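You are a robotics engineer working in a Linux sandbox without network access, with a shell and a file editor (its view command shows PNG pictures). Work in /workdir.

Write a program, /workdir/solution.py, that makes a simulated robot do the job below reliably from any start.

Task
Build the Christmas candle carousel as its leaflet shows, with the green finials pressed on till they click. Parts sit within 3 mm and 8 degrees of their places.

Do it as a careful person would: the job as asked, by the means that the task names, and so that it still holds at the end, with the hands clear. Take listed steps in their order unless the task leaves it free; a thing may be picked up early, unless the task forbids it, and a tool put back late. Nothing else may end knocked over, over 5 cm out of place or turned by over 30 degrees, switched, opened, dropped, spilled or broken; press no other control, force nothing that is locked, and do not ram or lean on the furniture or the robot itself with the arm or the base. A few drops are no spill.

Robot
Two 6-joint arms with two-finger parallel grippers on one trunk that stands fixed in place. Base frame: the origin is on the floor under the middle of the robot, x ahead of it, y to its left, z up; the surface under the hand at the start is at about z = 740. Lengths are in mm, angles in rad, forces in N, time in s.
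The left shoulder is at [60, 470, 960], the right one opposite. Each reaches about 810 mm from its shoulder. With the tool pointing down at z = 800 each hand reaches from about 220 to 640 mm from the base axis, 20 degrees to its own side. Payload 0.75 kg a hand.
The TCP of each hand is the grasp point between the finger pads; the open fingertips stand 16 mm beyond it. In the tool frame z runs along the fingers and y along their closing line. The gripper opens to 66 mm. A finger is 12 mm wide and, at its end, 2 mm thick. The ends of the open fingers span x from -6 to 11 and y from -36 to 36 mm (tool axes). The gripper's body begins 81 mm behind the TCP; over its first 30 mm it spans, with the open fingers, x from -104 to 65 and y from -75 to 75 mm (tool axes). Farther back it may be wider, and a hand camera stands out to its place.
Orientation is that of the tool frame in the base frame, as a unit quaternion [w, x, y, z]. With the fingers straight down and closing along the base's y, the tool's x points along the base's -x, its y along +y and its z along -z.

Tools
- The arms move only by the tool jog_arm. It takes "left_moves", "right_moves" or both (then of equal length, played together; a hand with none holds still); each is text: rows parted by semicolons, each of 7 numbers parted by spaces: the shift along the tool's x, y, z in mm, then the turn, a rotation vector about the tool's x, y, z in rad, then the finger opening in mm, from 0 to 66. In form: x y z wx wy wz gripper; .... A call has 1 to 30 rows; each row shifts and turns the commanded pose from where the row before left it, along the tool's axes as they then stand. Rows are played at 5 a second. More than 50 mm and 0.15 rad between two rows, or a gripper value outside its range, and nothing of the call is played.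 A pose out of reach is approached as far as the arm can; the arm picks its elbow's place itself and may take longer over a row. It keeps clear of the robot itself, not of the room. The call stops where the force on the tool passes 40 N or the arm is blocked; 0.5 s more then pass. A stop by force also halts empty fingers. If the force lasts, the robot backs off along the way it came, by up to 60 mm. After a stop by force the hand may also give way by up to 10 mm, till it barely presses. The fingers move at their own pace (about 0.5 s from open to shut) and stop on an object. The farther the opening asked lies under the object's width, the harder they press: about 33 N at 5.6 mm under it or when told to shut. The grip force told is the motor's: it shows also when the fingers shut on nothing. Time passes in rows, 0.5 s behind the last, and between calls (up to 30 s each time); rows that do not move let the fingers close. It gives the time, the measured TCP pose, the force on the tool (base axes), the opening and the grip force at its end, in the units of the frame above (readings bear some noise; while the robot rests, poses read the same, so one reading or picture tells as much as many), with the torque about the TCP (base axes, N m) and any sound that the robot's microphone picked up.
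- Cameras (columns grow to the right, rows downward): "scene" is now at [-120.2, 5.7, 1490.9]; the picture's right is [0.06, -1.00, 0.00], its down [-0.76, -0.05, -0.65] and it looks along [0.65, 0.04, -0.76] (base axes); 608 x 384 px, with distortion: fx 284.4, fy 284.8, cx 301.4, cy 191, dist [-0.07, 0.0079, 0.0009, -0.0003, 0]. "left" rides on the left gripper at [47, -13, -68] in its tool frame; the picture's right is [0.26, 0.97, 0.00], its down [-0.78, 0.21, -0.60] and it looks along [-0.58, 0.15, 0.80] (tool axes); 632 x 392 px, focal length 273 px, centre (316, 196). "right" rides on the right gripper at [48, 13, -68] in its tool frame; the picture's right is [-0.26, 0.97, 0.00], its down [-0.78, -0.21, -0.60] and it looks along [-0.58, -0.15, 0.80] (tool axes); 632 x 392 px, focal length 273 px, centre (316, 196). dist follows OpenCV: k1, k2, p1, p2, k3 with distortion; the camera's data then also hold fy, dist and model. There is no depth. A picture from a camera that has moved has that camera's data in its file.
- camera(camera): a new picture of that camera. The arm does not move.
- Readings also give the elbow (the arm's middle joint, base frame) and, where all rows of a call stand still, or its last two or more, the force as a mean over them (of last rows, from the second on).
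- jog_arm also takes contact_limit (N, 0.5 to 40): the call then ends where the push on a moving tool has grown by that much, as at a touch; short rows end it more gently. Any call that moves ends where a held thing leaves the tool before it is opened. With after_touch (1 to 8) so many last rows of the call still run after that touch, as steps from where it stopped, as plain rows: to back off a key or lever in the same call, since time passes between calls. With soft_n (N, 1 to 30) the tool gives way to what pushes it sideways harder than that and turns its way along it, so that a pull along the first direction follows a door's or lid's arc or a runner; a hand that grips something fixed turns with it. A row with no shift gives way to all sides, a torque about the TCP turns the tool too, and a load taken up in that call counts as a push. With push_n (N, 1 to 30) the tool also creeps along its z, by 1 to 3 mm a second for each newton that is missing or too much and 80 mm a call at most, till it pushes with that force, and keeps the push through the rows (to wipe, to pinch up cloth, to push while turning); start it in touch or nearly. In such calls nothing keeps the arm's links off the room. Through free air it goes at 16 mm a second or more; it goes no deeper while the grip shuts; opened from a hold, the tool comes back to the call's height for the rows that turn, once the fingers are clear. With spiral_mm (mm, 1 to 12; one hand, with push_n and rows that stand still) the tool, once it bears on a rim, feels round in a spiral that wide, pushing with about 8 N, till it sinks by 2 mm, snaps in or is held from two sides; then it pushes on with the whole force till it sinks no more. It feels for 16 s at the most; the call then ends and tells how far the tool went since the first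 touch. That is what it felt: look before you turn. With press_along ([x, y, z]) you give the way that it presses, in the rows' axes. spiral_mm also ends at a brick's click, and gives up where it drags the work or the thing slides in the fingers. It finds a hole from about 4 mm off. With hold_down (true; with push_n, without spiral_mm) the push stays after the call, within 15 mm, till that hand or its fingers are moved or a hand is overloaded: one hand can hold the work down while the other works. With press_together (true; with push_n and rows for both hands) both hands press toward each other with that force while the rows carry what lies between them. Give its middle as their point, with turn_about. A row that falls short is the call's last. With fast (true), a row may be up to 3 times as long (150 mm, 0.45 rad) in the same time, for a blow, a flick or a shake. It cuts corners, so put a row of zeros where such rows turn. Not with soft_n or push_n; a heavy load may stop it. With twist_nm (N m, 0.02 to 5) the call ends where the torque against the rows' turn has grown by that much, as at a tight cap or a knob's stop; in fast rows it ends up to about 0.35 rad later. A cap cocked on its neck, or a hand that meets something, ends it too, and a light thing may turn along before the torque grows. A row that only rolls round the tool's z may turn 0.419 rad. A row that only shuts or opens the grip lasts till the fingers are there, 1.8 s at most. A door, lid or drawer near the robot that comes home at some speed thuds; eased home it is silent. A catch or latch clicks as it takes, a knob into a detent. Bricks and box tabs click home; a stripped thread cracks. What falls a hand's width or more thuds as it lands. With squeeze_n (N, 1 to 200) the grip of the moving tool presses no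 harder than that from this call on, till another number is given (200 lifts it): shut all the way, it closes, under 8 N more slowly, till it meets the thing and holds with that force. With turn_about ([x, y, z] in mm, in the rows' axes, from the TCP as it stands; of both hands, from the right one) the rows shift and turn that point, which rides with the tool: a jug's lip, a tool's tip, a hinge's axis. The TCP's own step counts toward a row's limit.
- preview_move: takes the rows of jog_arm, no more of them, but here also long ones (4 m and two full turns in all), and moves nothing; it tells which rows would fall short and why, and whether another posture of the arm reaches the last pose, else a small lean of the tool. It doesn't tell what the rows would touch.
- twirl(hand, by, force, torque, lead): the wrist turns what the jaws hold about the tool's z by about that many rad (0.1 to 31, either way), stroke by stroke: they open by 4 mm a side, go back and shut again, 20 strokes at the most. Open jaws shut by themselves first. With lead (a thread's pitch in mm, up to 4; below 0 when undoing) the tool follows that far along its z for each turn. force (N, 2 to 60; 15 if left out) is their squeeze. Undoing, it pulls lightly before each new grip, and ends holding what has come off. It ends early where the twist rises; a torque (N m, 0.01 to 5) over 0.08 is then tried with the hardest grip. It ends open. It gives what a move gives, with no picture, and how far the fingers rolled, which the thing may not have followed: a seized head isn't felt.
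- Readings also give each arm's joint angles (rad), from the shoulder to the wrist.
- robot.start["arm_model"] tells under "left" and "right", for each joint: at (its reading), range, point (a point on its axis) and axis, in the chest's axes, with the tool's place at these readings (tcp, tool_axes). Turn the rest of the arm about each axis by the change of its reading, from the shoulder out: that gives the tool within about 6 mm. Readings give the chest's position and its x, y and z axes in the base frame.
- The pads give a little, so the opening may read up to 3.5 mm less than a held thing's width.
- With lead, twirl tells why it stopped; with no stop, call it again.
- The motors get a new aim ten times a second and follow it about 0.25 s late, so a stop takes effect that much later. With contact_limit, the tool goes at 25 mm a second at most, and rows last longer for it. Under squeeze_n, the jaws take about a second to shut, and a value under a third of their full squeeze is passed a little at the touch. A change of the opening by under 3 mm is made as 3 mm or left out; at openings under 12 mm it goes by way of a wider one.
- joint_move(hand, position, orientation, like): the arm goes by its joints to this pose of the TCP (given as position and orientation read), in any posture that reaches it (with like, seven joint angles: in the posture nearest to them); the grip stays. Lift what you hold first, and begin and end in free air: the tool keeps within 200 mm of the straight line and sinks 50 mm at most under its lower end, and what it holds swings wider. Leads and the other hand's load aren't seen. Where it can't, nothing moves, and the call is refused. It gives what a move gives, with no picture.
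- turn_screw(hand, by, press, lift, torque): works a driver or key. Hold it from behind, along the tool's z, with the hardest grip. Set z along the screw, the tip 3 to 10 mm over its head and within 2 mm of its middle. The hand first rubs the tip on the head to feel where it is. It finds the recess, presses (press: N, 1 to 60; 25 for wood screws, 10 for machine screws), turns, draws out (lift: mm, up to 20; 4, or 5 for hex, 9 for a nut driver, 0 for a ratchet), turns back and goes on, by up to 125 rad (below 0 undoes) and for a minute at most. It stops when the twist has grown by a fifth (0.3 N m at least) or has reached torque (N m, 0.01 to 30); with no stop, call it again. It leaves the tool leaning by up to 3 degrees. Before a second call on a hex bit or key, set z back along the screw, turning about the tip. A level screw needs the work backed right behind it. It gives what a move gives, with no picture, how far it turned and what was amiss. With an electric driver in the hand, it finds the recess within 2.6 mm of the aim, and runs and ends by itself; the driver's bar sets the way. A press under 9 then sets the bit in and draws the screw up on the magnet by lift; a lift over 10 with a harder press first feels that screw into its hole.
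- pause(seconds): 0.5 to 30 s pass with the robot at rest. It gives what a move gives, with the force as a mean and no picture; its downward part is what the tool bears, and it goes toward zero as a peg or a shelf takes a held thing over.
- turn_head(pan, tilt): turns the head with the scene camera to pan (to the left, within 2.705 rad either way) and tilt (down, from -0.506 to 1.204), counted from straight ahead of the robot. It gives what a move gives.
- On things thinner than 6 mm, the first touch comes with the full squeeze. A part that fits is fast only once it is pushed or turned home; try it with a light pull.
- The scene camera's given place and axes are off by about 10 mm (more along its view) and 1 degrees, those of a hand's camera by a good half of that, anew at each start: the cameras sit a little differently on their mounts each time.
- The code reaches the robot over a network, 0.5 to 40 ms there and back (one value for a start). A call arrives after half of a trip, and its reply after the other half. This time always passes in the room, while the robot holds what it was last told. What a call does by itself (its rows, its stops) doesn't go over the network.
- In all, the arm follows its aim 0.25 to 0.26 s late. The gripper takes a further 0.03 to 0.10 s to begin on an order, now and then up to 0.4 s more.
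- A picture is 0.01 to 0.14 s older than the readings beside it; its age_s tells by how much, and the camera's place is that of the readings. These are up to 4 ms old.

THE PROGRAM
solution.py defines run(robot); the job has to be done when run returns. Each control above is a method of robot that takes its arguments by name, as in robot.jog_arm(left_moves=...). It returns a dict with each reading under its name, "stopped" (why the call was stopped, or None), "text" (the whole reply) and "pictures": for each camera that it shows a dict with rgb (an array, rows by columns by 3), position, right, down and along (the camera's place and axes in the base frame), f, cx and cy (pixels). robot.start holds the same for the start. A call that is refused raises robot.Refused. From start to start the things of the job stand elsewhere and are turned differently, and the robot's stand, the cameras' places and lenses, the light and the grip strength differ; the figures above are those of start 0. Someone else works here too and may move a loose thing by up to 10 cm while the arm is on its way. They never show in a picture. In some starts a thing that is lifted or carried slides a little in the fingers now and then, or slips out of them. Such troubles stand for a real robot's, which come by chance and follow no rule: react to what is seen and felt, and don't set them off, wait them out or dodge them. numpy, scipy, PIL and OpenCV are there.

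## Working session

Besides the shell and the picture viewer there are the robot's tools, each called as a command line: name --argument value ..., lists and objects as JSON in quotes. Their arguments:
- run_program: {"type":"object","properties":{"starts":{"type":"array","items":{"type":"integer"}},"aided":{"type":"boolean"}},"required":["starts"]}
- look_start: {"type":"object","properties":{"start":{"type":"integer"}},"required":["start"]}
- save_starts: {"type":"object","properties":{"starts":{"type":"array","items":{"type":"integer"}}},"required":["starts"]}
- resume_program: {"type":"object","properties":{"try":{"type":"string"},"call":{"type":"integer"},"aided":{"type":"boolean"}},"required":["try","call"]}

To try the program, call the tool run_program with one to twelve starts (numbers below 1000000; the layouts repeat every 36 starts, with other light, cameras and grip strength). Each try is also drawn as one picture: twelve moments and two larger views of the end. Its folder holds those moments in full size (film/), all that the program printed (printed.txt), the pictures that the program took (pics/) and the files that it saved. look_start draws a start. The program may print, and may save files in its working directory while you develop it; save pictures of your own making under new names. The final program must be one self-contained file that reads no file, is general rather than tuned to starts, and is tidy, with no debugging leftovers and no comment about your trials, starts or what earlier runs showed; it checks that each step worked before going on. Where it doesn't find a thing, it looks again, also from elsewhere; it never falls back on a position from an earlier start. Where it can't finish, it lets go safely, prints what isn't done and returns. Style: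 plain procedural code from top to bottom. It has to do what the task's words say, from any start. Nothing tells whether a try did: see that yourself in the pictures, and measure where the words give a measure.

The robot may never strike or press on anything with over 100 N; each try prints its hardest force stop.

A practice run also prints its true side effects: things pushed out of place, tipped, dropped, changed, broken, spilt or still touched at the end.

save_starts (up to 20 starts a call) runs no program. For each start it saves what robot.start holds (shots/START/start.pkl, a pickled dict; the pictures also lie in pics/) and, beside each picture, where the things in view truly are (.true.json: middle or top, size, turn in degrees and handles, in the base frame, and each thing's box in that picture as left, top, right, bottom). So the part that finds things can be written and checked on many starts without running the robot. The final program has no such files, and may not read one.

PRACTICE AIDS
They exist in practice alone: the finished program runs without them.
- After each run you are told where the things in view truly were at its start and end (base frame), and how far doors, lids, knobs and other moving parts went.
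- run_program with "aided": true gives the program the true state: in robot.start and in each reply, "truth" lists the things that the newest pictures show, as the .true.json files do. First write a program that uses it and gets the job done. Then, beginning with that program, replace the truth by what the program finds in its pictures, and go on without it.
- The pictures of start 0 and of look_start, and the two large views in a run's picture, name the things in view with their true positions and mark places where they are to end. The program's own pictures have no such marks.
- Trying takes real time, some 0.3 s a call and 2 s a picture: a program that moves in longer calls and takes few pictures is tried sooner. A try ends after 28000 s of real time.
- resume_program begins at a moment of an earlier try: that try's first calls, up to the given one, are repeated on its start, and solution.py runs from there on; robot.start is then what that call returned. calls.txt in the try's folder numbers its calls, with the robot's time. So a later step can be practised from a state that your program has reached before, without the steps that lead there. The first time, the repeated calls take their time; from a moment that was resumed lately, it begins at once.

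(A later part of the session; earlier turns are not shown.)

run_program --starts '[241,277,313,249,250,251,252,254,255,257,258,259]'

```text
start 241: the program ran to its end; ended at 1520 s after 1297 calls; force stops 0; side effects: none; picture: runs/039_start241/film.png
truly, at the start (base frame, mm): turned pillar middle [636.0, 386.0, 811.0], turned -90.0 degrees; carousel candle middle [582.0, 386.0, 782.0], turned -90.0 degrees; turned pillar middle [636.0, 332.0, 811.0], turned -90.0 degrees; carousel candle middle [582.0, 332.0, 782.0], turned -90.0 degrees; turned pillar middle [636.0, 278.0, 811.0], turned -90.0 degrees; carousel candle middle [582.0, 278.0, 782.0], turned -90.0 degrees; turned pillar middle [636.0, 224.0, 811.0], turned -90.0 degrees; carousel candle middle [582.0, 224.0, 782.0], turned -90.0 degrees; carol singer middle [513.0, 296.0, 783.0], turned 141.0 degrees; carol singer middle [592.0, 446.0, 749.0], turned -2.0 degrees; carol singer middle [475.0, 168.0, 749.0], turned -169.0 degrees; carousel platform middle [646.0, -134.0, 831.0], turned -81.0 degrees; red top cross middle [482.0, -181.0, 769.0], turned -81.0 degrees; wooden rotor middle [634.0, -275.0, 776.0], turned -81.0 degrees; green finial middle [513.0, 430.0, 748.0], turned 54.0 degrees; green finial middle [482.0, 242.0, 766.0], turned -26.0 degrees
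truly, at the end (base frame, mm): turned pillar middle [491.0, 59.0, 826.0], turned -122.0 degrees; carousel candle middle [602.0, -42.0, 796.0], turned -56.0 degrees; turned pillar middle [583.0, 107.0, 826.0], turned -135.0 degrees; carousel candle middle [521.0, 116.0, 796.0], turned -130.0 degrees; turned pillar middle [539.0, -33.0, 826.0], turned -129.0 degrees; carousel candle middle [482.0, -4.0, 796.0], turned -101.0 degrees; turned pillar middle [632.0, 14.0, 826.0], turned -171.0 degrees; carousel candle middle [640.0, 77.0, 796.0], turned 170.0 degrees; carol singer middle [559.0, 7.0, 805.0], turned 111.0 degrees; carol singer middle [536.0, 54.0, 805.0], turned -64.0 degrees; carol singer middle [589.0, 50.0, 805.0], turned 121.0 degrees; carousel platform middle [561.0, 37.0, 846.0], turned -124.0 degrees; red top cross middle [561.0, 37.0, 884.0], turned 27.0 degrees; wooden rotor middle [561.0, 37.0, 933.0], turned -19.0 degrees; green finial middle [491.0, 59.0, 894.0], turned 178.0 degrees; green finial middle [539.0, -33.0, 894.0], turned 175.0 degrees
[c1297 v292] END calls 1297 robot s 1520.40 real 2703.35 cpu 256.18

start 277: the program ran to its end; ended at 1589 s after 1319 calls; force stops 0; side effects: none; picture: runs/039_start277/film.png
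truly, at the start (base frame, mm): turned pillar middle [636.0, 386.0, 811.0], turned -90.0 degrees; carousel candle middle [582.0, 386.0, 782.0], turned -90.0 degrees; turned pillar middle [636.0, 332.0, 811.0], turned -90.0 degrees; carousel candle middle [582.0, 332.0, 782.0], turned -90.0 degrees; turned pillar middle [636.0, 278.0, 811.0], turned -90.0 degrees; carousel candle middle [582.0, 278.0, 782.0], turned -90.0 degrees; turned pillar middle [636.0, 224.0, 811.0], turned -90.0 degrees; carousel candle middle [582.0, 224.0, 782.0], turned -90.0 degrees; carol singer middle [513.0, 296.0, 783.0], turned 141.0 degrees; carol singer middle [592.0, 446.0, 749.0], turned -2.0 degrees; carol singer middle [475.0, 168.0, 749.0], turned -169.0 degrees; carousel platform middle [646.0, -134.0, 831.0], turned -81.0 degrees; red top cross middle [482.0, -181.0, 769.0], turned -81.0 degrees; wooden rotor middle [634.0, -275.0, 776.0], turned -81.0 degrees; green finial middle [513.0, 430.0, 748.0], turned 54.0 degrees; green finial middle [482.0, 242.0, 766.0], turned -26.0 degrees
truly, at the end (base frame, mm): turned pillar middle [480.0, 72.0, 826.0], turned -122.0 degrees; turned pillar middle [573.0, 117.0, 826.0], turned -144.0 degrees; carousel candle middle [511.0, 127.0, 796.0], turned -131.0 degrees; turned pillar middle [525.0, -22.0, 826.0], turned -123.0 degrees; carousel candle middle [469.0, 8.0, 796.0], turned -69.0 degrees; turned pillar middle [619.0, 23.0, 826.0], turned -178.0 degrees; carousel candle middle [629.0, 86.0, 796.0], turned 169.0 degrees; carol singer middle [551.0, 16.0, 805.0], turned 73.0 degrees; carol singer middle [522.0, 62.0, 805.0], turned -50.0 degrees; carol singer middle [576.0, 63.0, 805.0], turned 119.0 degrees; carousel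 platform middle [550.0, 47.0, 846.0], turned -118.0 degrees; red top cross middle [549.0, 47.0, 884.0], turned -154.0 degrees; wooden rotor middle [549.0, 47.0, 933.0], turned -13.0 degrees; green finial middle [480.0, 72.0, 894.0], turned -177.0 degrees; green finial middle [525.0, -22.0, 894.0], turned 163.0 degrees; green finial middle [619.0, 23.0, 894.0], turned 90.0 degrees
[c1319 v317] END calls 1319 robot s 1589.20 real 2833.01 cpu 256.86

start 313: the program ran to its end; ended at 1591 s after 1345 calls; force stops 0; side effects: none; picture: runs/039_start313/film.png
truly, at the start (base frame, mm): turned pillar middle [636.0, 386.0, 811.0], turned -90.0 degrees; carousel candle middle [582.0, 386.0, 782.0], turned -90.0 degrees; turned pillar middle [636.0, 332.0, 811.0], turned -90.0 degrees; carousel candle middle [582.0, 332.0, 782.0], turned -90.0 degrees; turned pillar middle [636.0, 278.0, 811.0], turned -90.0 degrees; carousel candle middle [582.0, 278.0, 782.0], turned -90.0 degrees; turned pillar middle [636.0, 224.0, 811.0], turned -90.0 degrees; carousel candle middle [582.0, 224.0, 782.0], turned -90.0 degrees; carol singer middle [513.0, 296.0, 783.0], turned 141.0 degrees; carol singer middle [592.0, 446.0, 749.0], turned -2.0 degrees; carol singer middle [475.0, 168.0, 749.0], turned -169.0 degrees; carousel platform middle [646.0, -134.0, 831.0], turned -81.0 degrees; red top cross middle [482.0, -181.0, 769.0], turned -81.0 degrees; wooden rotor middle [634.0, -275.0, 776.0], turned -81.0 degrees; green finial middle [513.0, 430.0, 748.0], turned 54.0 degrees; green finial middle [482.0, 242.0, 766.0], turned -26.0 degrees
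truly, at the end (base frame, mm): turned pillar middle [484.0, 69.0, 827.0], turned -118.0 degrees; turned pillar middle [577.0, 114.0, 826.0], turned -140.0 degrees; carousel candle middle [515.0, 124.0, 796.0], turned -131.0 degrees; turned pillar middle [529.0, -25.0, 826.0], turned -129.0 degrees; carousel candle middle [473.0, 5.0, 796.0], turned -98.0 degrees; turned pillar middle [623.0, 21.0, 827.0], turned -175.0 degrees; carousel candle middle [634.0, 83.0, 796.0], turned 169.0 degrees; carol singer middle [551.0, 13.0, 805.0], turned 70.0 degrees; carol singer middle [528.0, 62.0, 805.0], turned -68.0 degrees; carol singer middle [581.0, 57.0, 805.0], turned -177.0 degrees; carousel platform middle [554.0, 44.0, 846.0], turned -124.0 degrees; red top cross middle [554.0, 45.0, 884.0], turned -154.0 degrees; wooden rotor middle [554.0, 45.0, 933.0], turned -20.0 degrees; green finial middle [485.0, 69.0, 894.0], turned 180.0 degrees; green finial middle [529.0, -25.0, 894.0], turned 171.0 degrees; green finial middle [623.0, 21.0, 894.0], turned 99.0 degrees
[c1345 v305] END calls 1345 robot s 1591.20 real 2764.04 cpu 265.42

start 249: the program ran to its end; ended at 1753 s after 1398 calls; force stops 0; side effects: none; picture: runs/039_start249/film.png
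truly, at the start (base frame, mm): turned pillar middle [586.0, 386.0, 811.0], turned -90.0 degrees; carousel candle middle [532.0, 386.0, 782.0], turned -90.0 degrees; turned pillar middle [586.0, 332.0, 811.0], turned -90.0 degrees; carousel candle middle [532.0, 332.0, 782.0], turned -90.0 degrees; turned pillar middle [586.0, 278.0, 811.0], turned -90.0 degrees; carousel candle middle [532.0, 278.0, 782.0], turned -90.0 degrees; turned pillar middle [586.0, 224.0, 811.0], turned -90.0 degrees; carousel candle middle [532.0, 224.0, 782.0], turned -90.0 degrees; carol singer middle [623.0, 208.0, 765.0], turned 142.0 degrees; carol singer middle [438.0, 265.0, 783.0], turned -128.0 degrees; carol singer middle [480.0, 224.0, 783.0], turned -78.0 degrees; carousel platform middle [597.0, -136.0, 831.0], turned -91.0 degrees; red top cross middle [427.0, -154.0, 769.0], turned -91.0 degrees; wooden rotor middle [561.0, -274.0, 776.0], turned -91.0 degrees; green finial middle [411.0, 486.0, 748.0], turned 99.0 degrees; green finial middle [513.0, 184.0, 748.0], turned -82.0 degrees
truly, at the end (base frame, mm): turned pillar middle [430.0, 81.0, 826.0], turned -125.0 degrees; carousel candle middle [458.0, 139.0, 796.0], turned -168.0 degrees; turned pillar middle [522.0, 130.0, 826.0], turned -137.0 degrees; carousel candle middle [422.0, 18.0, 796.0], turned -90.0 degrees; turned pillar middle [479.0, -11.0, 826.0], turned -112.0 degrees; carousel candle middle [578.0, 102.0, 796.0], turned 138.0 degrees; turned pillar middle [570.0, 38.0, 826.0], turned 144.0 degrees; carousel candle middle [542.0, -18.0, 796.0], turned -16.0 degrees; carol singer middle [473.0, 76.0, 805.0], turned 15.0 degrees; carol singer middle [526.0, 76.0, 805.0], turned 61.0 degrees;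 carol singer middle [500.0, 29.0, 805.0], turned -105.0 degrees; carousel platform middle [500.0, 60.0, 846.0], turned -120.0 degrees; red top cross middle [500.0, 60.0, 884.0], turned 28.0 degrees; wooden rotor middle [500.0, 60.0, 933.0], turned 31.0 degrees; green finial middle [522.0, 130.0, 894.0], turned 54.0 degrees; green finial middle [570.0, 38.0, 894.0], turned 148.0 degrees
[c1398 v308] END calls 1398 robot s 1753.30 real 3080.33 cpu 346.27

start 250: the program ran to its end; ended at 1617 s after 1321 calls; force stops 0; side effects: none; picture: runs/039_start250/film.png
truly, at the start (base frame, mm): turned pillar middle [586.0, 336.0, 811.0], turned -90.0 degrees; carousel candle middle [532.0, 336.0, 782.0], turned -90.0 degrees; turned pillar middle [586.0, 282.0, 811.0], turned -90.0 degrees; carousel candle middle [532.0, 282.0, 782.0], turned -90.0 degrees; turned pillar middle [586.0, 228.0, 811.0], turned -90.0 degrees; carousel candle middle [532.0, 228.0, 782.0], turned -90.0 degrees; turned pillar middle [586.0, 174.0, 811.0], turned -90.0 degrees; carousel candle middle [532.0, 174.0, 782.0], turned -90.0 degrees; carol singer middle [489.0, 285.0, 783.0], turned 108.0 degrees; carol singer middle [479.0, 165.0, 783.0], turned -72.0 degrees; carol singer middle [641.0, 182.0, 749.0], turned -132.0 degrees; carousel platform middle [582.0, -205.0, 831.0], turned -92.0 degrees; red top cross middle [411.0, -219.0, 769.0], turned -92.0 degrees; wooden rotor middle [557.0, -408.0, 776.0], turned 168.0 degrees; green finial middle [367.0, 344.0, 748.0], turned -72.0 degrees; green finial middle [528.0, 377.0, 752.0], turned 58.0 degrees
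truly, at the end (base frame, mm): turned pillar middle [428.0, 34.0, 826.0], turned -123.0 degrees; carousel candle middle [458.0, 90.0, 796.0], turned -152.0 degrees; turned pillar middle [522.0, 80.0, 826.0], turned -150.0 degrees; carousel candle middle [418.0, -29.0, 796.0], turned -101.0 degrees; turned pillar middle [567.0, -14.0, 826.0], turned -116.0 degrees; carousel candle middle [577.0, 50.0, 796.0], turned 145.0 degrees; turned pillar middle [474.0, -59.0, 826.0], turned -156.0 degrees; carousel candle middle [537.0, -69.0, 796.0], turned -16.0 degrees; carol singer middle [525.0, 25.0, 805.0], turned -46.0 degrees; carol singer middle [496.0, -21.0, 805.0], turned -103.0 degrees; carol singer middle [472.0, 27.0, 805.0], turned 93.0 degrees; carousel platform middle [498.0, 10.0, 846.0], turned -123.0 degrees; red top cross middle [497.0, 10.0, 884.0], turned -154.0 degrees; wooden rotor middle [498.0, 10.0, 933.0], turned -109.0 degrees; green finial middle [522.0, 80.0, 894.0], turned -91.0 degrees; green finial middle [428.0, 34.0, 894.0], turned -34.0 degrees
[c1321 v316] END calls 1321 robot s 1616.60 real 2951.89 cpu 296.88

start 251: the program ran to its end; ended at 1435 s after 1244 calls; force stops 0; side effects: none; picture: runs/039_start251/film.png
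truly, at the start (base frame, mm): turned pillar middle [514.0, 382.0, 811.0], turned -93.0 degrees; carousel candle middle [460.0, 386.0, 782.0], turned -93.0 degrees; turned pillar middle [511.0, 329.0, 811.0], turned -93.0 degrees; carousel candle middle [457.0, 332.0, 782.0], turned -93.0 degrees; turned pillar middle [508.0, 275.0, 811.0], turned -93.0 degrees; carousel candle middle [454.0, 278.0, 782.0], turned -93.0 degrees; turned pillar middle [505.0, 221.0, 811.0], turned -93.0 degrees; carousel candle middle [451.0, 224.0, 782.0], turned -93.0 degrees; carol singer middle [296.0, 335.0, 749.0], turned -97.0 degrees; carol singer middle [414.0, 364.0, 783.0], turned -29.0 degrees; carol singer middle [372.0, 349.0, 783.0], turned -93.0 degrees; carousel platform middle [539.0, -149.0, 831.0], turned -88.0 degrees; red top cross middle [332.0, -172.0, 769.0], turned -94.0 degrees; wooden rotor middle [478.0, -347.0, 776.0], turned -1.0 degrees; green finial middle [356.0, 461.0, 748.0], turned 171.0 degrees; green finial middle [580.0, 391.0, 748.0], turned -94.0 degrees
truly, at the end (base frame, mm): turned pillar middle [380.0, 83.0, 826.0], turned -153.0 degrees; carousel candle middle [410.0, 139.0, 796.0], turned -176.0 degrees; turned pillar middle [473.0, 130.0, 826.0], turned -146.0 degrees; carousel candle middle [371.0, 20.0, 796.0], turned -70.0 degrees; turned pillar middle [427.0, -10.0, 826.0], turned -111.0 degrees; carousel candle middle [529.0, 99.0, 796.0], turned 111.0 degrees; turned pillar middle [520.0, 37.0, 826.0], turned 156.0 degrees; carousel candle middle [490.0, -20.0, 796.0], turned -24.0 degrees; carol singer middle [424.0, 77.0, 805.0], turned 174.0 degrees; carol singer middle [478.0, 73.0, 805.0], turned -179.0 degrees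; carol singer middle [447.0, 29.0, 805.0], turned -144.0 degrees; carousel platform middle [450.0, 60.0, 846.0], turned -125.0 degrees; red top cross middle [450.0, 60.0, 884.0], turned 27.0 degrees; wooden rotor middle [450.0, 60.0, 933.0], turned 115.0 degrees; green finial middle [473.0, 130.0, 894.0], turned 39.0 degrees; green finial middle [380.0, 83.0, 894.0], turned -137.0 degrees
[c1244 v280] END calls 1244 robot s 1434.60 real 2617.69 cpu 237.27

start 252: the program ran to its end; ended at 1465 s after 1241 calls; force stops 0; side effects: none; picture: runs/039_start252/film.png
truly, at the start (base frame, mm): turned pillar middle [554.0, 435.0, 811.0], turned -87.0 degrees; carousel candle middle [500.0, 432.0, 782.0], turned -87.0 degrees; turned pillar middle [557.0, 381.0, 811.0], turned -87.0 degrees; carousel candle middle [503.0, 378.0, 782.0], turned -87.0 degrees; turned pillar middle [560.0, 327.0, 811.0], turned -87.0 degrees; carousel candle middle [506.0, 324.0, 782.0], turned -87.0 degrees; turned pillar middle [564.0, 273.0, 811.0], turned -87.0 degrees; carousel candle middle [510.0, 270.0, 782.0], turned -87.0 degrees; carol singer middle [464.0, 386.0, 783.0], turned -158.0 degrees; carol singer middle [428.0, 491.0, 749.0], turned 1.0 degrees; carol singer middle [382.0, 279.0, 783.0], turned -100.0 degrees; carousel platform middle [552.0, -131.0, 831.0], turned -95.0 degrees; red top cross middle [380.0, -135.0, 769.0], turned -95.0 degrees; wooden rotor middle [471.0, -308.0, 777.0], turned -90.0 degrees; green finial middle [316.0, 496.0, 748.0], turned 109.0 degrees; green finial middle [380.0, 248.0, 766.0], turned 85.0 degrees
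truly, at the end (base frame, mm): turned pillar middle [379.0, 127.0, 826.0], turned -130.0 degrees; carousel candle middle [410.0, 183.0, 796.0], turned -125.0 degrees; turned pillar middle [473.0, 172.0, 826.0], turned -148.0 degrees; carousel candle middle [369.0, 63.0, 796.0], turned -34.0 degrees; turned pillar middle [425.0, 34.0, 826.0], turned -108.0 degrees; carousel candle middle [529.0, 141.0, 796.0], turned 126.0 degrees; turned pillar middle [518.0, 79.0, 826.0], turned -160.0 degrees; carousel candle middle [487.0, 23.0, 796.0], turned 5.0 degrees; carol singer middle [477.0, 116.0, 805.0], turned 11.0 degrees; carol singer middle [424.0, 119.0, 805.0], turned -1.0 degrees; carol singer middle [447.0, 71.0, 805.0], turned -135.0 degrees; carousel platform middle [449.0, 102.0, 846.0], turned -124.0 degrees; red top cross middle [449.0, 103.0, 884.0], turned -64.0 degrees; wooden rotor middle [449.0, 102.0, 933.0], turned 70.0 degrees; green finial middle [379.0, 127.0, 894.0], turned -119.0 degrees; green finial middle [518.0, 79.0, 894.0], turned 90.0 degrees
[c1241 v268] END calls 1241 robot s 1464.70 real 2551.40 cpu 222.59

start 254: the program ran to its end; ended at 1608 s after 1313 calls; force stops 0; side effects: none; picture: runs/039_start254/film.png
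truly, at the start (base frame, mm): turned pillar middle [613.0, 376.0, 811.0], turned -91.0 degrees; carousel candle middle [559.0, 376.0, 782.0], turned -91.0 degrees; turned pillar middle [612.0, 322.0, 811.0], turned -91.0 degrees; carousel candle middle [558.0, 322.0, 782.0], turned -91.0 degrees; turned pillar middle [612.0, 268.0, 811.0], turned -91.0 degrees; carousel candle middle [558.0, 268.0, 782.0], turned -91.0 degrees; turned pillar middle [611.0, 214.0, 811.0], turned -91.0 degrees; carousel candle middle [557.0, 214.0, 782.0], turned -91.0 degrees; carol singer middle [386.0, 306.0, 749.0], turned -78.0 degrees; carol singer middle [587.0, 439.0, 749.0], turned -173.0 degrees; carol singer middle [412.0, 212.0, 765.0], turned 54.0 degrees; carousel platform middle [571.0, -149.0, 831.0], turned -88.0 degrees; red top cross middle [401.0, -175.0, 769.0], turned -88.0 degrees; wooden rotor middle [589.0, -350.0, 776.0], turned -169.0 degrees; green finial middle [410.0, 369.0, 748.0], turned 114.0 degrees; green finial middle [541.0, 428.0, 752.0], turned 154.0 degrees
truly, at the end (base frame, mm): turned pillar middle [568.0, 31.0, 826.0], turned -70.0 degrees; carousel candle middle [461.0, 136.0, 796.0], turned -108.0 degrees; turned pillar middle [429.0, 81.0, 826.0], turned -122.0 degrees; carousel candle middle [419.0, 17.0, 796.0], turned -87.0 degrees; turned pillar middle [523.0, 125.0, 826.0], turned -148.0 degrees; carousel candle middle [579.0, 94.0, 796.0], turned 146.0 degrees; turned pillar middle [474.0, -13.0, 826.0], turned -115.0 degrees; carousel candle middle [537.0, -24.0, 796.0], turned -11.0 degrees; carol singer middle [526.0, 71.0, 805.0], turned -42.0 degrees; carol singer middle [472.0, 72.0, 805.0], turned 176.0 degrees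; carol singer middle [498.0, 25.0, 805.0], turned 70.0 degrees; carousel platform middle [499.0, 56.0, 846.0], turned -121.0 degrees; red top cross middle [498.0, 56.0, 884.0], turned 25.0 degrees; wooden rotor middle [499.0, 56.0, 933.0], turned -61.0 degrees; green finial middle [429.0, 81.0, 894.0], turned 168.0 degrees; green finial middle [523.0, 125.0, 894.0], turned -31.0 degrees
[c1313 v306] END calls 1313 robot s 1607.80 real 2830.52 cpu 291.81

start 255: the program ran to its end; ended at 1395 s after 1195 calls; force stops 0; side effects: none; picture: runs/039_start255/film.png
truly, at the start (base frame, mm): turned pillar middle [545.0, 324.0, 811.0], turned -92.0 degrees; carousel candle middle [491.0, 326.0, 782.0], turned -92.0 degrees; turned pillar middle [542.0, 270.0, 811.0], turned -92.0 degrees; carousel candle middle [488.0, 272.0, 782.0], turned -92.0 degrees; turned pillar middle [540.0, 216.0, 811.0], turned -92.0 degrees; carousel candle middle [486.0, 218.0, 782.0], turned -92.0 degrees; turned pillar middle [538.0, 162.0, 811.0], turned -92.0 degrees; carousel candle middle [484.0, 164.0, 782.0], turned -92.0 degrees; carol singer middle [457.0, 286.0, 783.0], turned -139.0 degrees; carol singer middle [451.0, 209.0, 783.0], turned -7.0 degrees; carol singer middle [408.0, 151.0, 783.0], turned -16.0 degrees; carousel platform middle [552.0, -215.0, 831.0], turned -89.0 degrees; red top cross middle [361.0, -250.0, 769.0], turned -3.0 degrees; wooden rotor middle [519.0, -353.0, 776.0], turned -89.0 degrees; green finial middle [368.0, 436.0, 748.0], turned 100.0 degrees; green finial middle [381.0, 222.0, 766.0], turned 149.0 degrees
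truly, at the end (base frame, mm): turned pillar middle [380.0, 34.0, 826.0], turned -145.0 degrees; carousel candle middle [409.0, 91.0, 796.0], turned -140.0 degrees; turned pillar middle [473.0, 81.0, 826.0], turned -145.0 degrees; carousel candle middle [371.0, -30.0, 796.0], turned -93.0 degrees; turned pillar middle [427.0, -59.0, 826.0], turned -117.0 degrees; carousel candle middle [529.0, 51.0, 796.0], turned 141.0 degrees; turned pillar middle [520.0, -11.0, 826.0], turned 136.0 degrees; carousel candle middle [490.0, -68.0, 796.0], turned 50.0 degrees; carol singer middle [435.0, 39.0, 805.0], turned 112.0 degrees; carol singer middle [433.0, -14.0, 805.0], turned -36.0 degrees; carol singer middle [480.0, 10.0, 805.0], turned 54.0 degrees; carousel platform middle [450.0, 12.0, 846.0], turned -32.0 degrees; red top cross middle [450.0, 12.0, 884.0], turned -63.0 degrees; wooden rotor middle [450.0, 12.0, 933.0], turned -18.0 degrees; green finial middle [380.0, 34.0, 894.0], turned 105.0 degrees; green finial middle [473.0, 81.0, 894.0], turned 116.0 degrees
[c1195 v280] END calls 1195 robot s 1395.20 real 2430.49 cpu 221.58

start 257: the program ran to its end; ended at 1546 s after 1268 calls; force stops 0; side effects: none; picture: runs/039_start257/film.png
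truly, at the start (base frame, mm): turned pillar middle [486.0, 336.0, 811.0], turned -90.0 degrees; carousel candle middle [432.0, 336.0, 782.0], turned -90.0 degrees; turned pillar middle [486.0, 282.0, 811.0], turned -90.0 degrees; carousel candle middle [432.0, 282.0, 782.0], turned -90.0 degrees; turned pillar middle [486.0, 228.0, 811.0], turned -90.0 degrees; carousel candle middle [432.0, 228.0, 782.0], turned -90.0 degrees; turned pillar middle [486.0, 174.0, 811.0], turned -90.0 degrees; carousel candle middle [432.0, 174.0, 782.0], turned -90.0 degrees; carol singer middle [318.0, 230.0, 783.0], turned 84.0 degrees; carol singer middle [364.0, 267.0, 783.0], turned 60.0 degrees; carol singer middle [379.0, 158.0, 783.0], turned 18.0 degrees; carousel platform middle [497.0, -192.0, 831.0], turned -83.0 degrees; red top cross middle [302.0, -257.0, 769.0], turned -26.0 degrees; wooden rotor middle [523.0, -377.0, 776.0], turned 22.0 degrees; green finial middle [369.0, 388.0, 748.0], turned 88.0 degrees; green finial middle [453.0, 374.0, 748.0], turned 83.0 degrees
truly, at the end (base frame, mm): turned pillar middle [327.0, 34.0, 826.0], turned -130.0 degrees; carousel candle middle [437.0, -69.0, 796.0], turned -115.0 degrees; turned pillar middle [420.0, 80.0, 826.0], turned -156.0 degrees; carousel candle middle [357.0, 89.0, 796.0], turned -152.0 degrees; turned pillar middle [374.0, -59.0, 826.0], turned -118.0 degrees; carousel candle middle [318.0, -30.0, 796.0], turned -33.0 degrees; turned pillar middle [467.0, -12.0, 826.0], turned 150.0 degrees; carousel candle middle [476.0, 51.0, 796.0], turned -109.0 degrees; carol singer middle [381.0, -16.0, 805.0], turned 23.0 degrees; carol singer middle [383.0, 38.0, 805.0], turned -103.0 degrees; carousel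 platform middle [398.0, 11.0, 846.0], turned -31.0 degrees; red top cross middle [397.0, 11.0, 884.0], turned -63.0 degrees; wooden rotor middle [397.0, 10.0, 933.0], turned 74.0 degrees; green finial middle [420.0, 80.0, 894.0], turned -88.0 degrees; green finial middle [327.0, 34.0, 894.0], turned -129.0 degrees; green finial middle [374.0, -59.0, 894.0], turned -100.0 degrees
[c1268 v286] END calls 1268 robot s 1545.60 real 2819.15 cpu 320.67

start 258: the program ran to its end; ended at 1580 s after 1309 calls; force stops 0; side effects: none; picture: runs/039_start258/film.png
truly, at the start (base frame, mm): turned pillar middle [514.0, 422.0, 811.0], turned -98.0 degrees; carousel candle middle [461.0, 429.0, 782.0], turned -98.0 degrees; turned pillar middle [507.0, 369.0, 811.0], turned -98.0 degrees; carousel candle middle [453.0, 376.0, 782.0], turned -98.0 degrees; turned pillar middle [500.0, 315.0, 811.0], turned -98.0 degrees; carousel candle middle [446.0, 322.0, 782.0], turned -98.0 degrees; turned pillar middle [493.0, 262.0, 811.0], turned -98.0 degrees; carousel candle middle [439.0, 269.0, 782.0], turned -98.0 degrees; carol singer middle [365.0, 538.0, 749.0], turned 119.0 degrees; carol singer middle [549.0, 404.0, 765.0], turned -141.0 degrees; carol singer middle [329.0, 395.0, 783.0], turned -32.0 degrees; carousel platform middle [537.0, -100.0, 831.0], turned -85.0 degrees; red top cross middle [338.0, -164.0, 769.0], turned 145.0 degrees; wooden rotor middle [571.0, -302.0, 776.0], turned 57.0 degrees; green finial middle [336.0, 502.0, 748.0], turned 88.0 degrees; green finial middle [408.0, 264.0, 766.0], turned -121.0 degrees
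truly, at the end (base frame, mm): turned pillar middle [381.0, 133.0, 826.0], turned -135.0 degrees; carousel candle middle [410.0, 191.0, 796.0], turned 180.0 degrees; turned pillar middle [473.0, 181.0, 826.0], turned -153.0 degrees; carousel candle middle [371.0, 71.0, 796.0], turned -93.0 degrees; turned pillar middle [429.0, 41.0, 826.0], turned -111.0 degrees; carousel candle middle [529.0, 152.0, 796.0], turned 91.0 degrees; turned pillar middle [520.0, 89.0, 826.0], turned 155.0 degrees; carousel candle middle [492.0, 32.0, 796.0], turned 28.0 degrees; carol singer middle [425.0, 128.0, 805.0], turned -6.0 degrees; carol singer middle [478.0, 126.0, 805.0], turned -93.0 degrees; carol singer middle [449.0, 81.0, 805.0], turned 148.0 degrees; carousel platform middle [451.0, 112.0, 846.0], turned -3.0 degrees; red top cross middle [450.0, 111.0, 884.0], turned -153.0 degrees; wooden rotor middle [450.0, 112.0, 933.0], turned 147.0 degrees; green finial middle [381.0, 133.0, 894.0], turned -66.0 degrees; green finial middle [429.0, 41.0, 894.0], turned -156.0 degrees
[c1309 v277] END calls 1309 robot s 1579.70 real 2835.45 cpu 283.69

start 259: the program ran to its end; ended at 1430 s after 1219 calls; force stops 0; side effects: none; picture: runs/039_start259/film.png
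truly, at the start (base frame, mm): turned pillar middle [570.0, 277.0, 811.0], turned -98.0 degrees; carousel candle middle [517.0, 284.0, 782.0], turned -98.0 degrees; turned pillar middle [563.0, 223.0, 811.0], turned -98.0 degrees; carousel candle middle [509.0, 231.0, 782.0], turned -98.0 degrees; turned pillar middle [555.0, 170.0, 811.0], turned -98.0 degrees; carousel candle middle [502.0, 177.0, 782.0], turned -98.0 degrees; turned pillar middle [548.0, 116.0, 811.0], turned -98.0 degrees; carousel candle middle [494.0, 124.0, 782.0], turned -98.0 degrees; carol singer middle [343.0, 211.0, 749.0], turned -96.0 degrees; carol singer middle [452.0, 212.0, 783.0], turned -98.0 degrees; carol singer middle [424.0, 75.0, 749.0], turned -17.0 degrees; carousel platform middle [541.0, -246.0, 831.0], turned -84.0 degrees; red top cross middle [374.0, -282.0, 769.0], turned -84.0 degrees; wooden rotor middle [515.0, -443.0, 777.0], turned 169.0 degrees; green finial middle [472.0, 313.0, 766.0], turned -56.0 degrees; green finial middle [417.0, 278.0, 766.0], turned 69.0 degrees
truly, at the end (base frame, mm): turned pillar middle [437.0, 1.0, 826.0], turned -122.0 degrees; carousel candle middle [381.0, -29.0, 796.0], turned -146.0 degrees; turned pillar middle [391.0, -93.0, 826.0], turned -156.0 degrees; carousel candle middle [500.0, 10.0, 796.0], turned 162.0 degrees; turned pillar middle [530.0, -45.0, 826.0], turned 168.0 degrees; carousel candle middle [422.0, -149.0, 796.0], turned -44.0 degrees; turned pillar middle [484.0, -139.0, 826.0], turned -109.0 degrees; carousel candle middle [541.0, -108.0, 796.0], turned 21.0 degrees; carol singer middle [444.0, -42.0, 805.0], turned -27.0 degrees; carol singer middle [491.0, -67.0, 805.0], turned 179.0 degrees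; carol singer middle [446.0, -96.0, 805.0], turned 160.0 degrees; carousel platform middle [461.0, -69.0, 846.0], turned -27.0 degrees; red top cross middle [461.0, -69.0, 884.0], turned -26.0 degrees; wooden rotor middle [460.0, -68.0, 933.0], turned -147.0 degrees; green finial middle [484.0, -139.0, 894.0], turned 137.0 degrees; green finial middle [437.0, 1.0, 894.0], turned 77.0 degrees
[c1219 v276] END calls 1219 robot s 1430.30 real 2572.43 cpu 234.07
```

```bash
cd /workdir && ./chk 039; for d in runs/039_*; do echo -n "$d: "; grep -v '^\[c' $d/printed.txt | tail -3 | cut -c1-150; echo; done; ls runs/039_start241
```

```text
241:[c442 v86] clearing [('candle', array([580., 387., 782.]))]
249:[c405 v82] rescue singer [619. 215. 753.] [ inf 3.63 inf 3.61 3.62 3.62 inf]
249:[c607 v126] rescue finial [507. 191. 748.] [ inf 1.52 inf 2.08 1.51 1.71 inf]
249:[c823 v182] TROUBLE the finial does not sit right
249:[c1010 v218] clearing []
249:[c1010 v218] TROUBLE there is no way to set a finial
249:[c1043 v224] rescue finial [553. 17. 767.] [6.85 inf 6.95 6.79 inf inf 6.73]
250:[c428 v84] clearing [('pillar', array([590., 174., 830.])), ('pillar', array([591., 228., 829.]))]
250:[c464 v94] clearing [('pillar', array([591., 228., 829.]))]
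254:[c403 v84] clearing [('pillar', array([609., 375., 829.]))]
257:[c566 v120] rescue finial [468. 139. 747.] [ inf 2.27 2.27 1.98 inf inf 1.93]
257:[c887 v192] clearing [('candle', array([433., 339., 783.]))]
257:[c923 v200] rescue finial [456. 377. 748.] [ inf 2.11 inf 2.04 inf 1.93 inf]
258:[c432 v91] TROUBLE the pillar is not where it was
258:[c483 v101] TROUBLE the pillar is not where it was
277:[c430 v88] clearing [('candle', array([580., 387., 782.]))]
313:[c444 v82] HEARD thud
313:[c444 v82] JM STOPPED stopped (left hand): the held thing left the tool; the commanded pose [ 0. 0.05 -0. -0. 0. 0. ]
313:[c444 v82] TROUBLE the left arm was stopped on its way
313:[c523 v102] clearing [('candle', array([580., 387., 783.]))]
241:4 249:4 250:4 251:4 252:4 254:4 255:4 257:4 258:4 259:4 277:4 313:4 
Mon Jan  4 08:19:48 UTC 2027
runs/039_start241: 
runs/039_start249: 
runs/039_start250: 
runs/039_start251: 
runs/039_start252: 
runs/039_start254: 
runs/039_start255: 
runs/039_start257: 
runs/039_start258: 
runs/039_start259: 
runs/039_start277: 
runs/039_start313: 
calls.txt
film
film.png
log.pkl
log.txt
pics
printed.txt
solution.py
```

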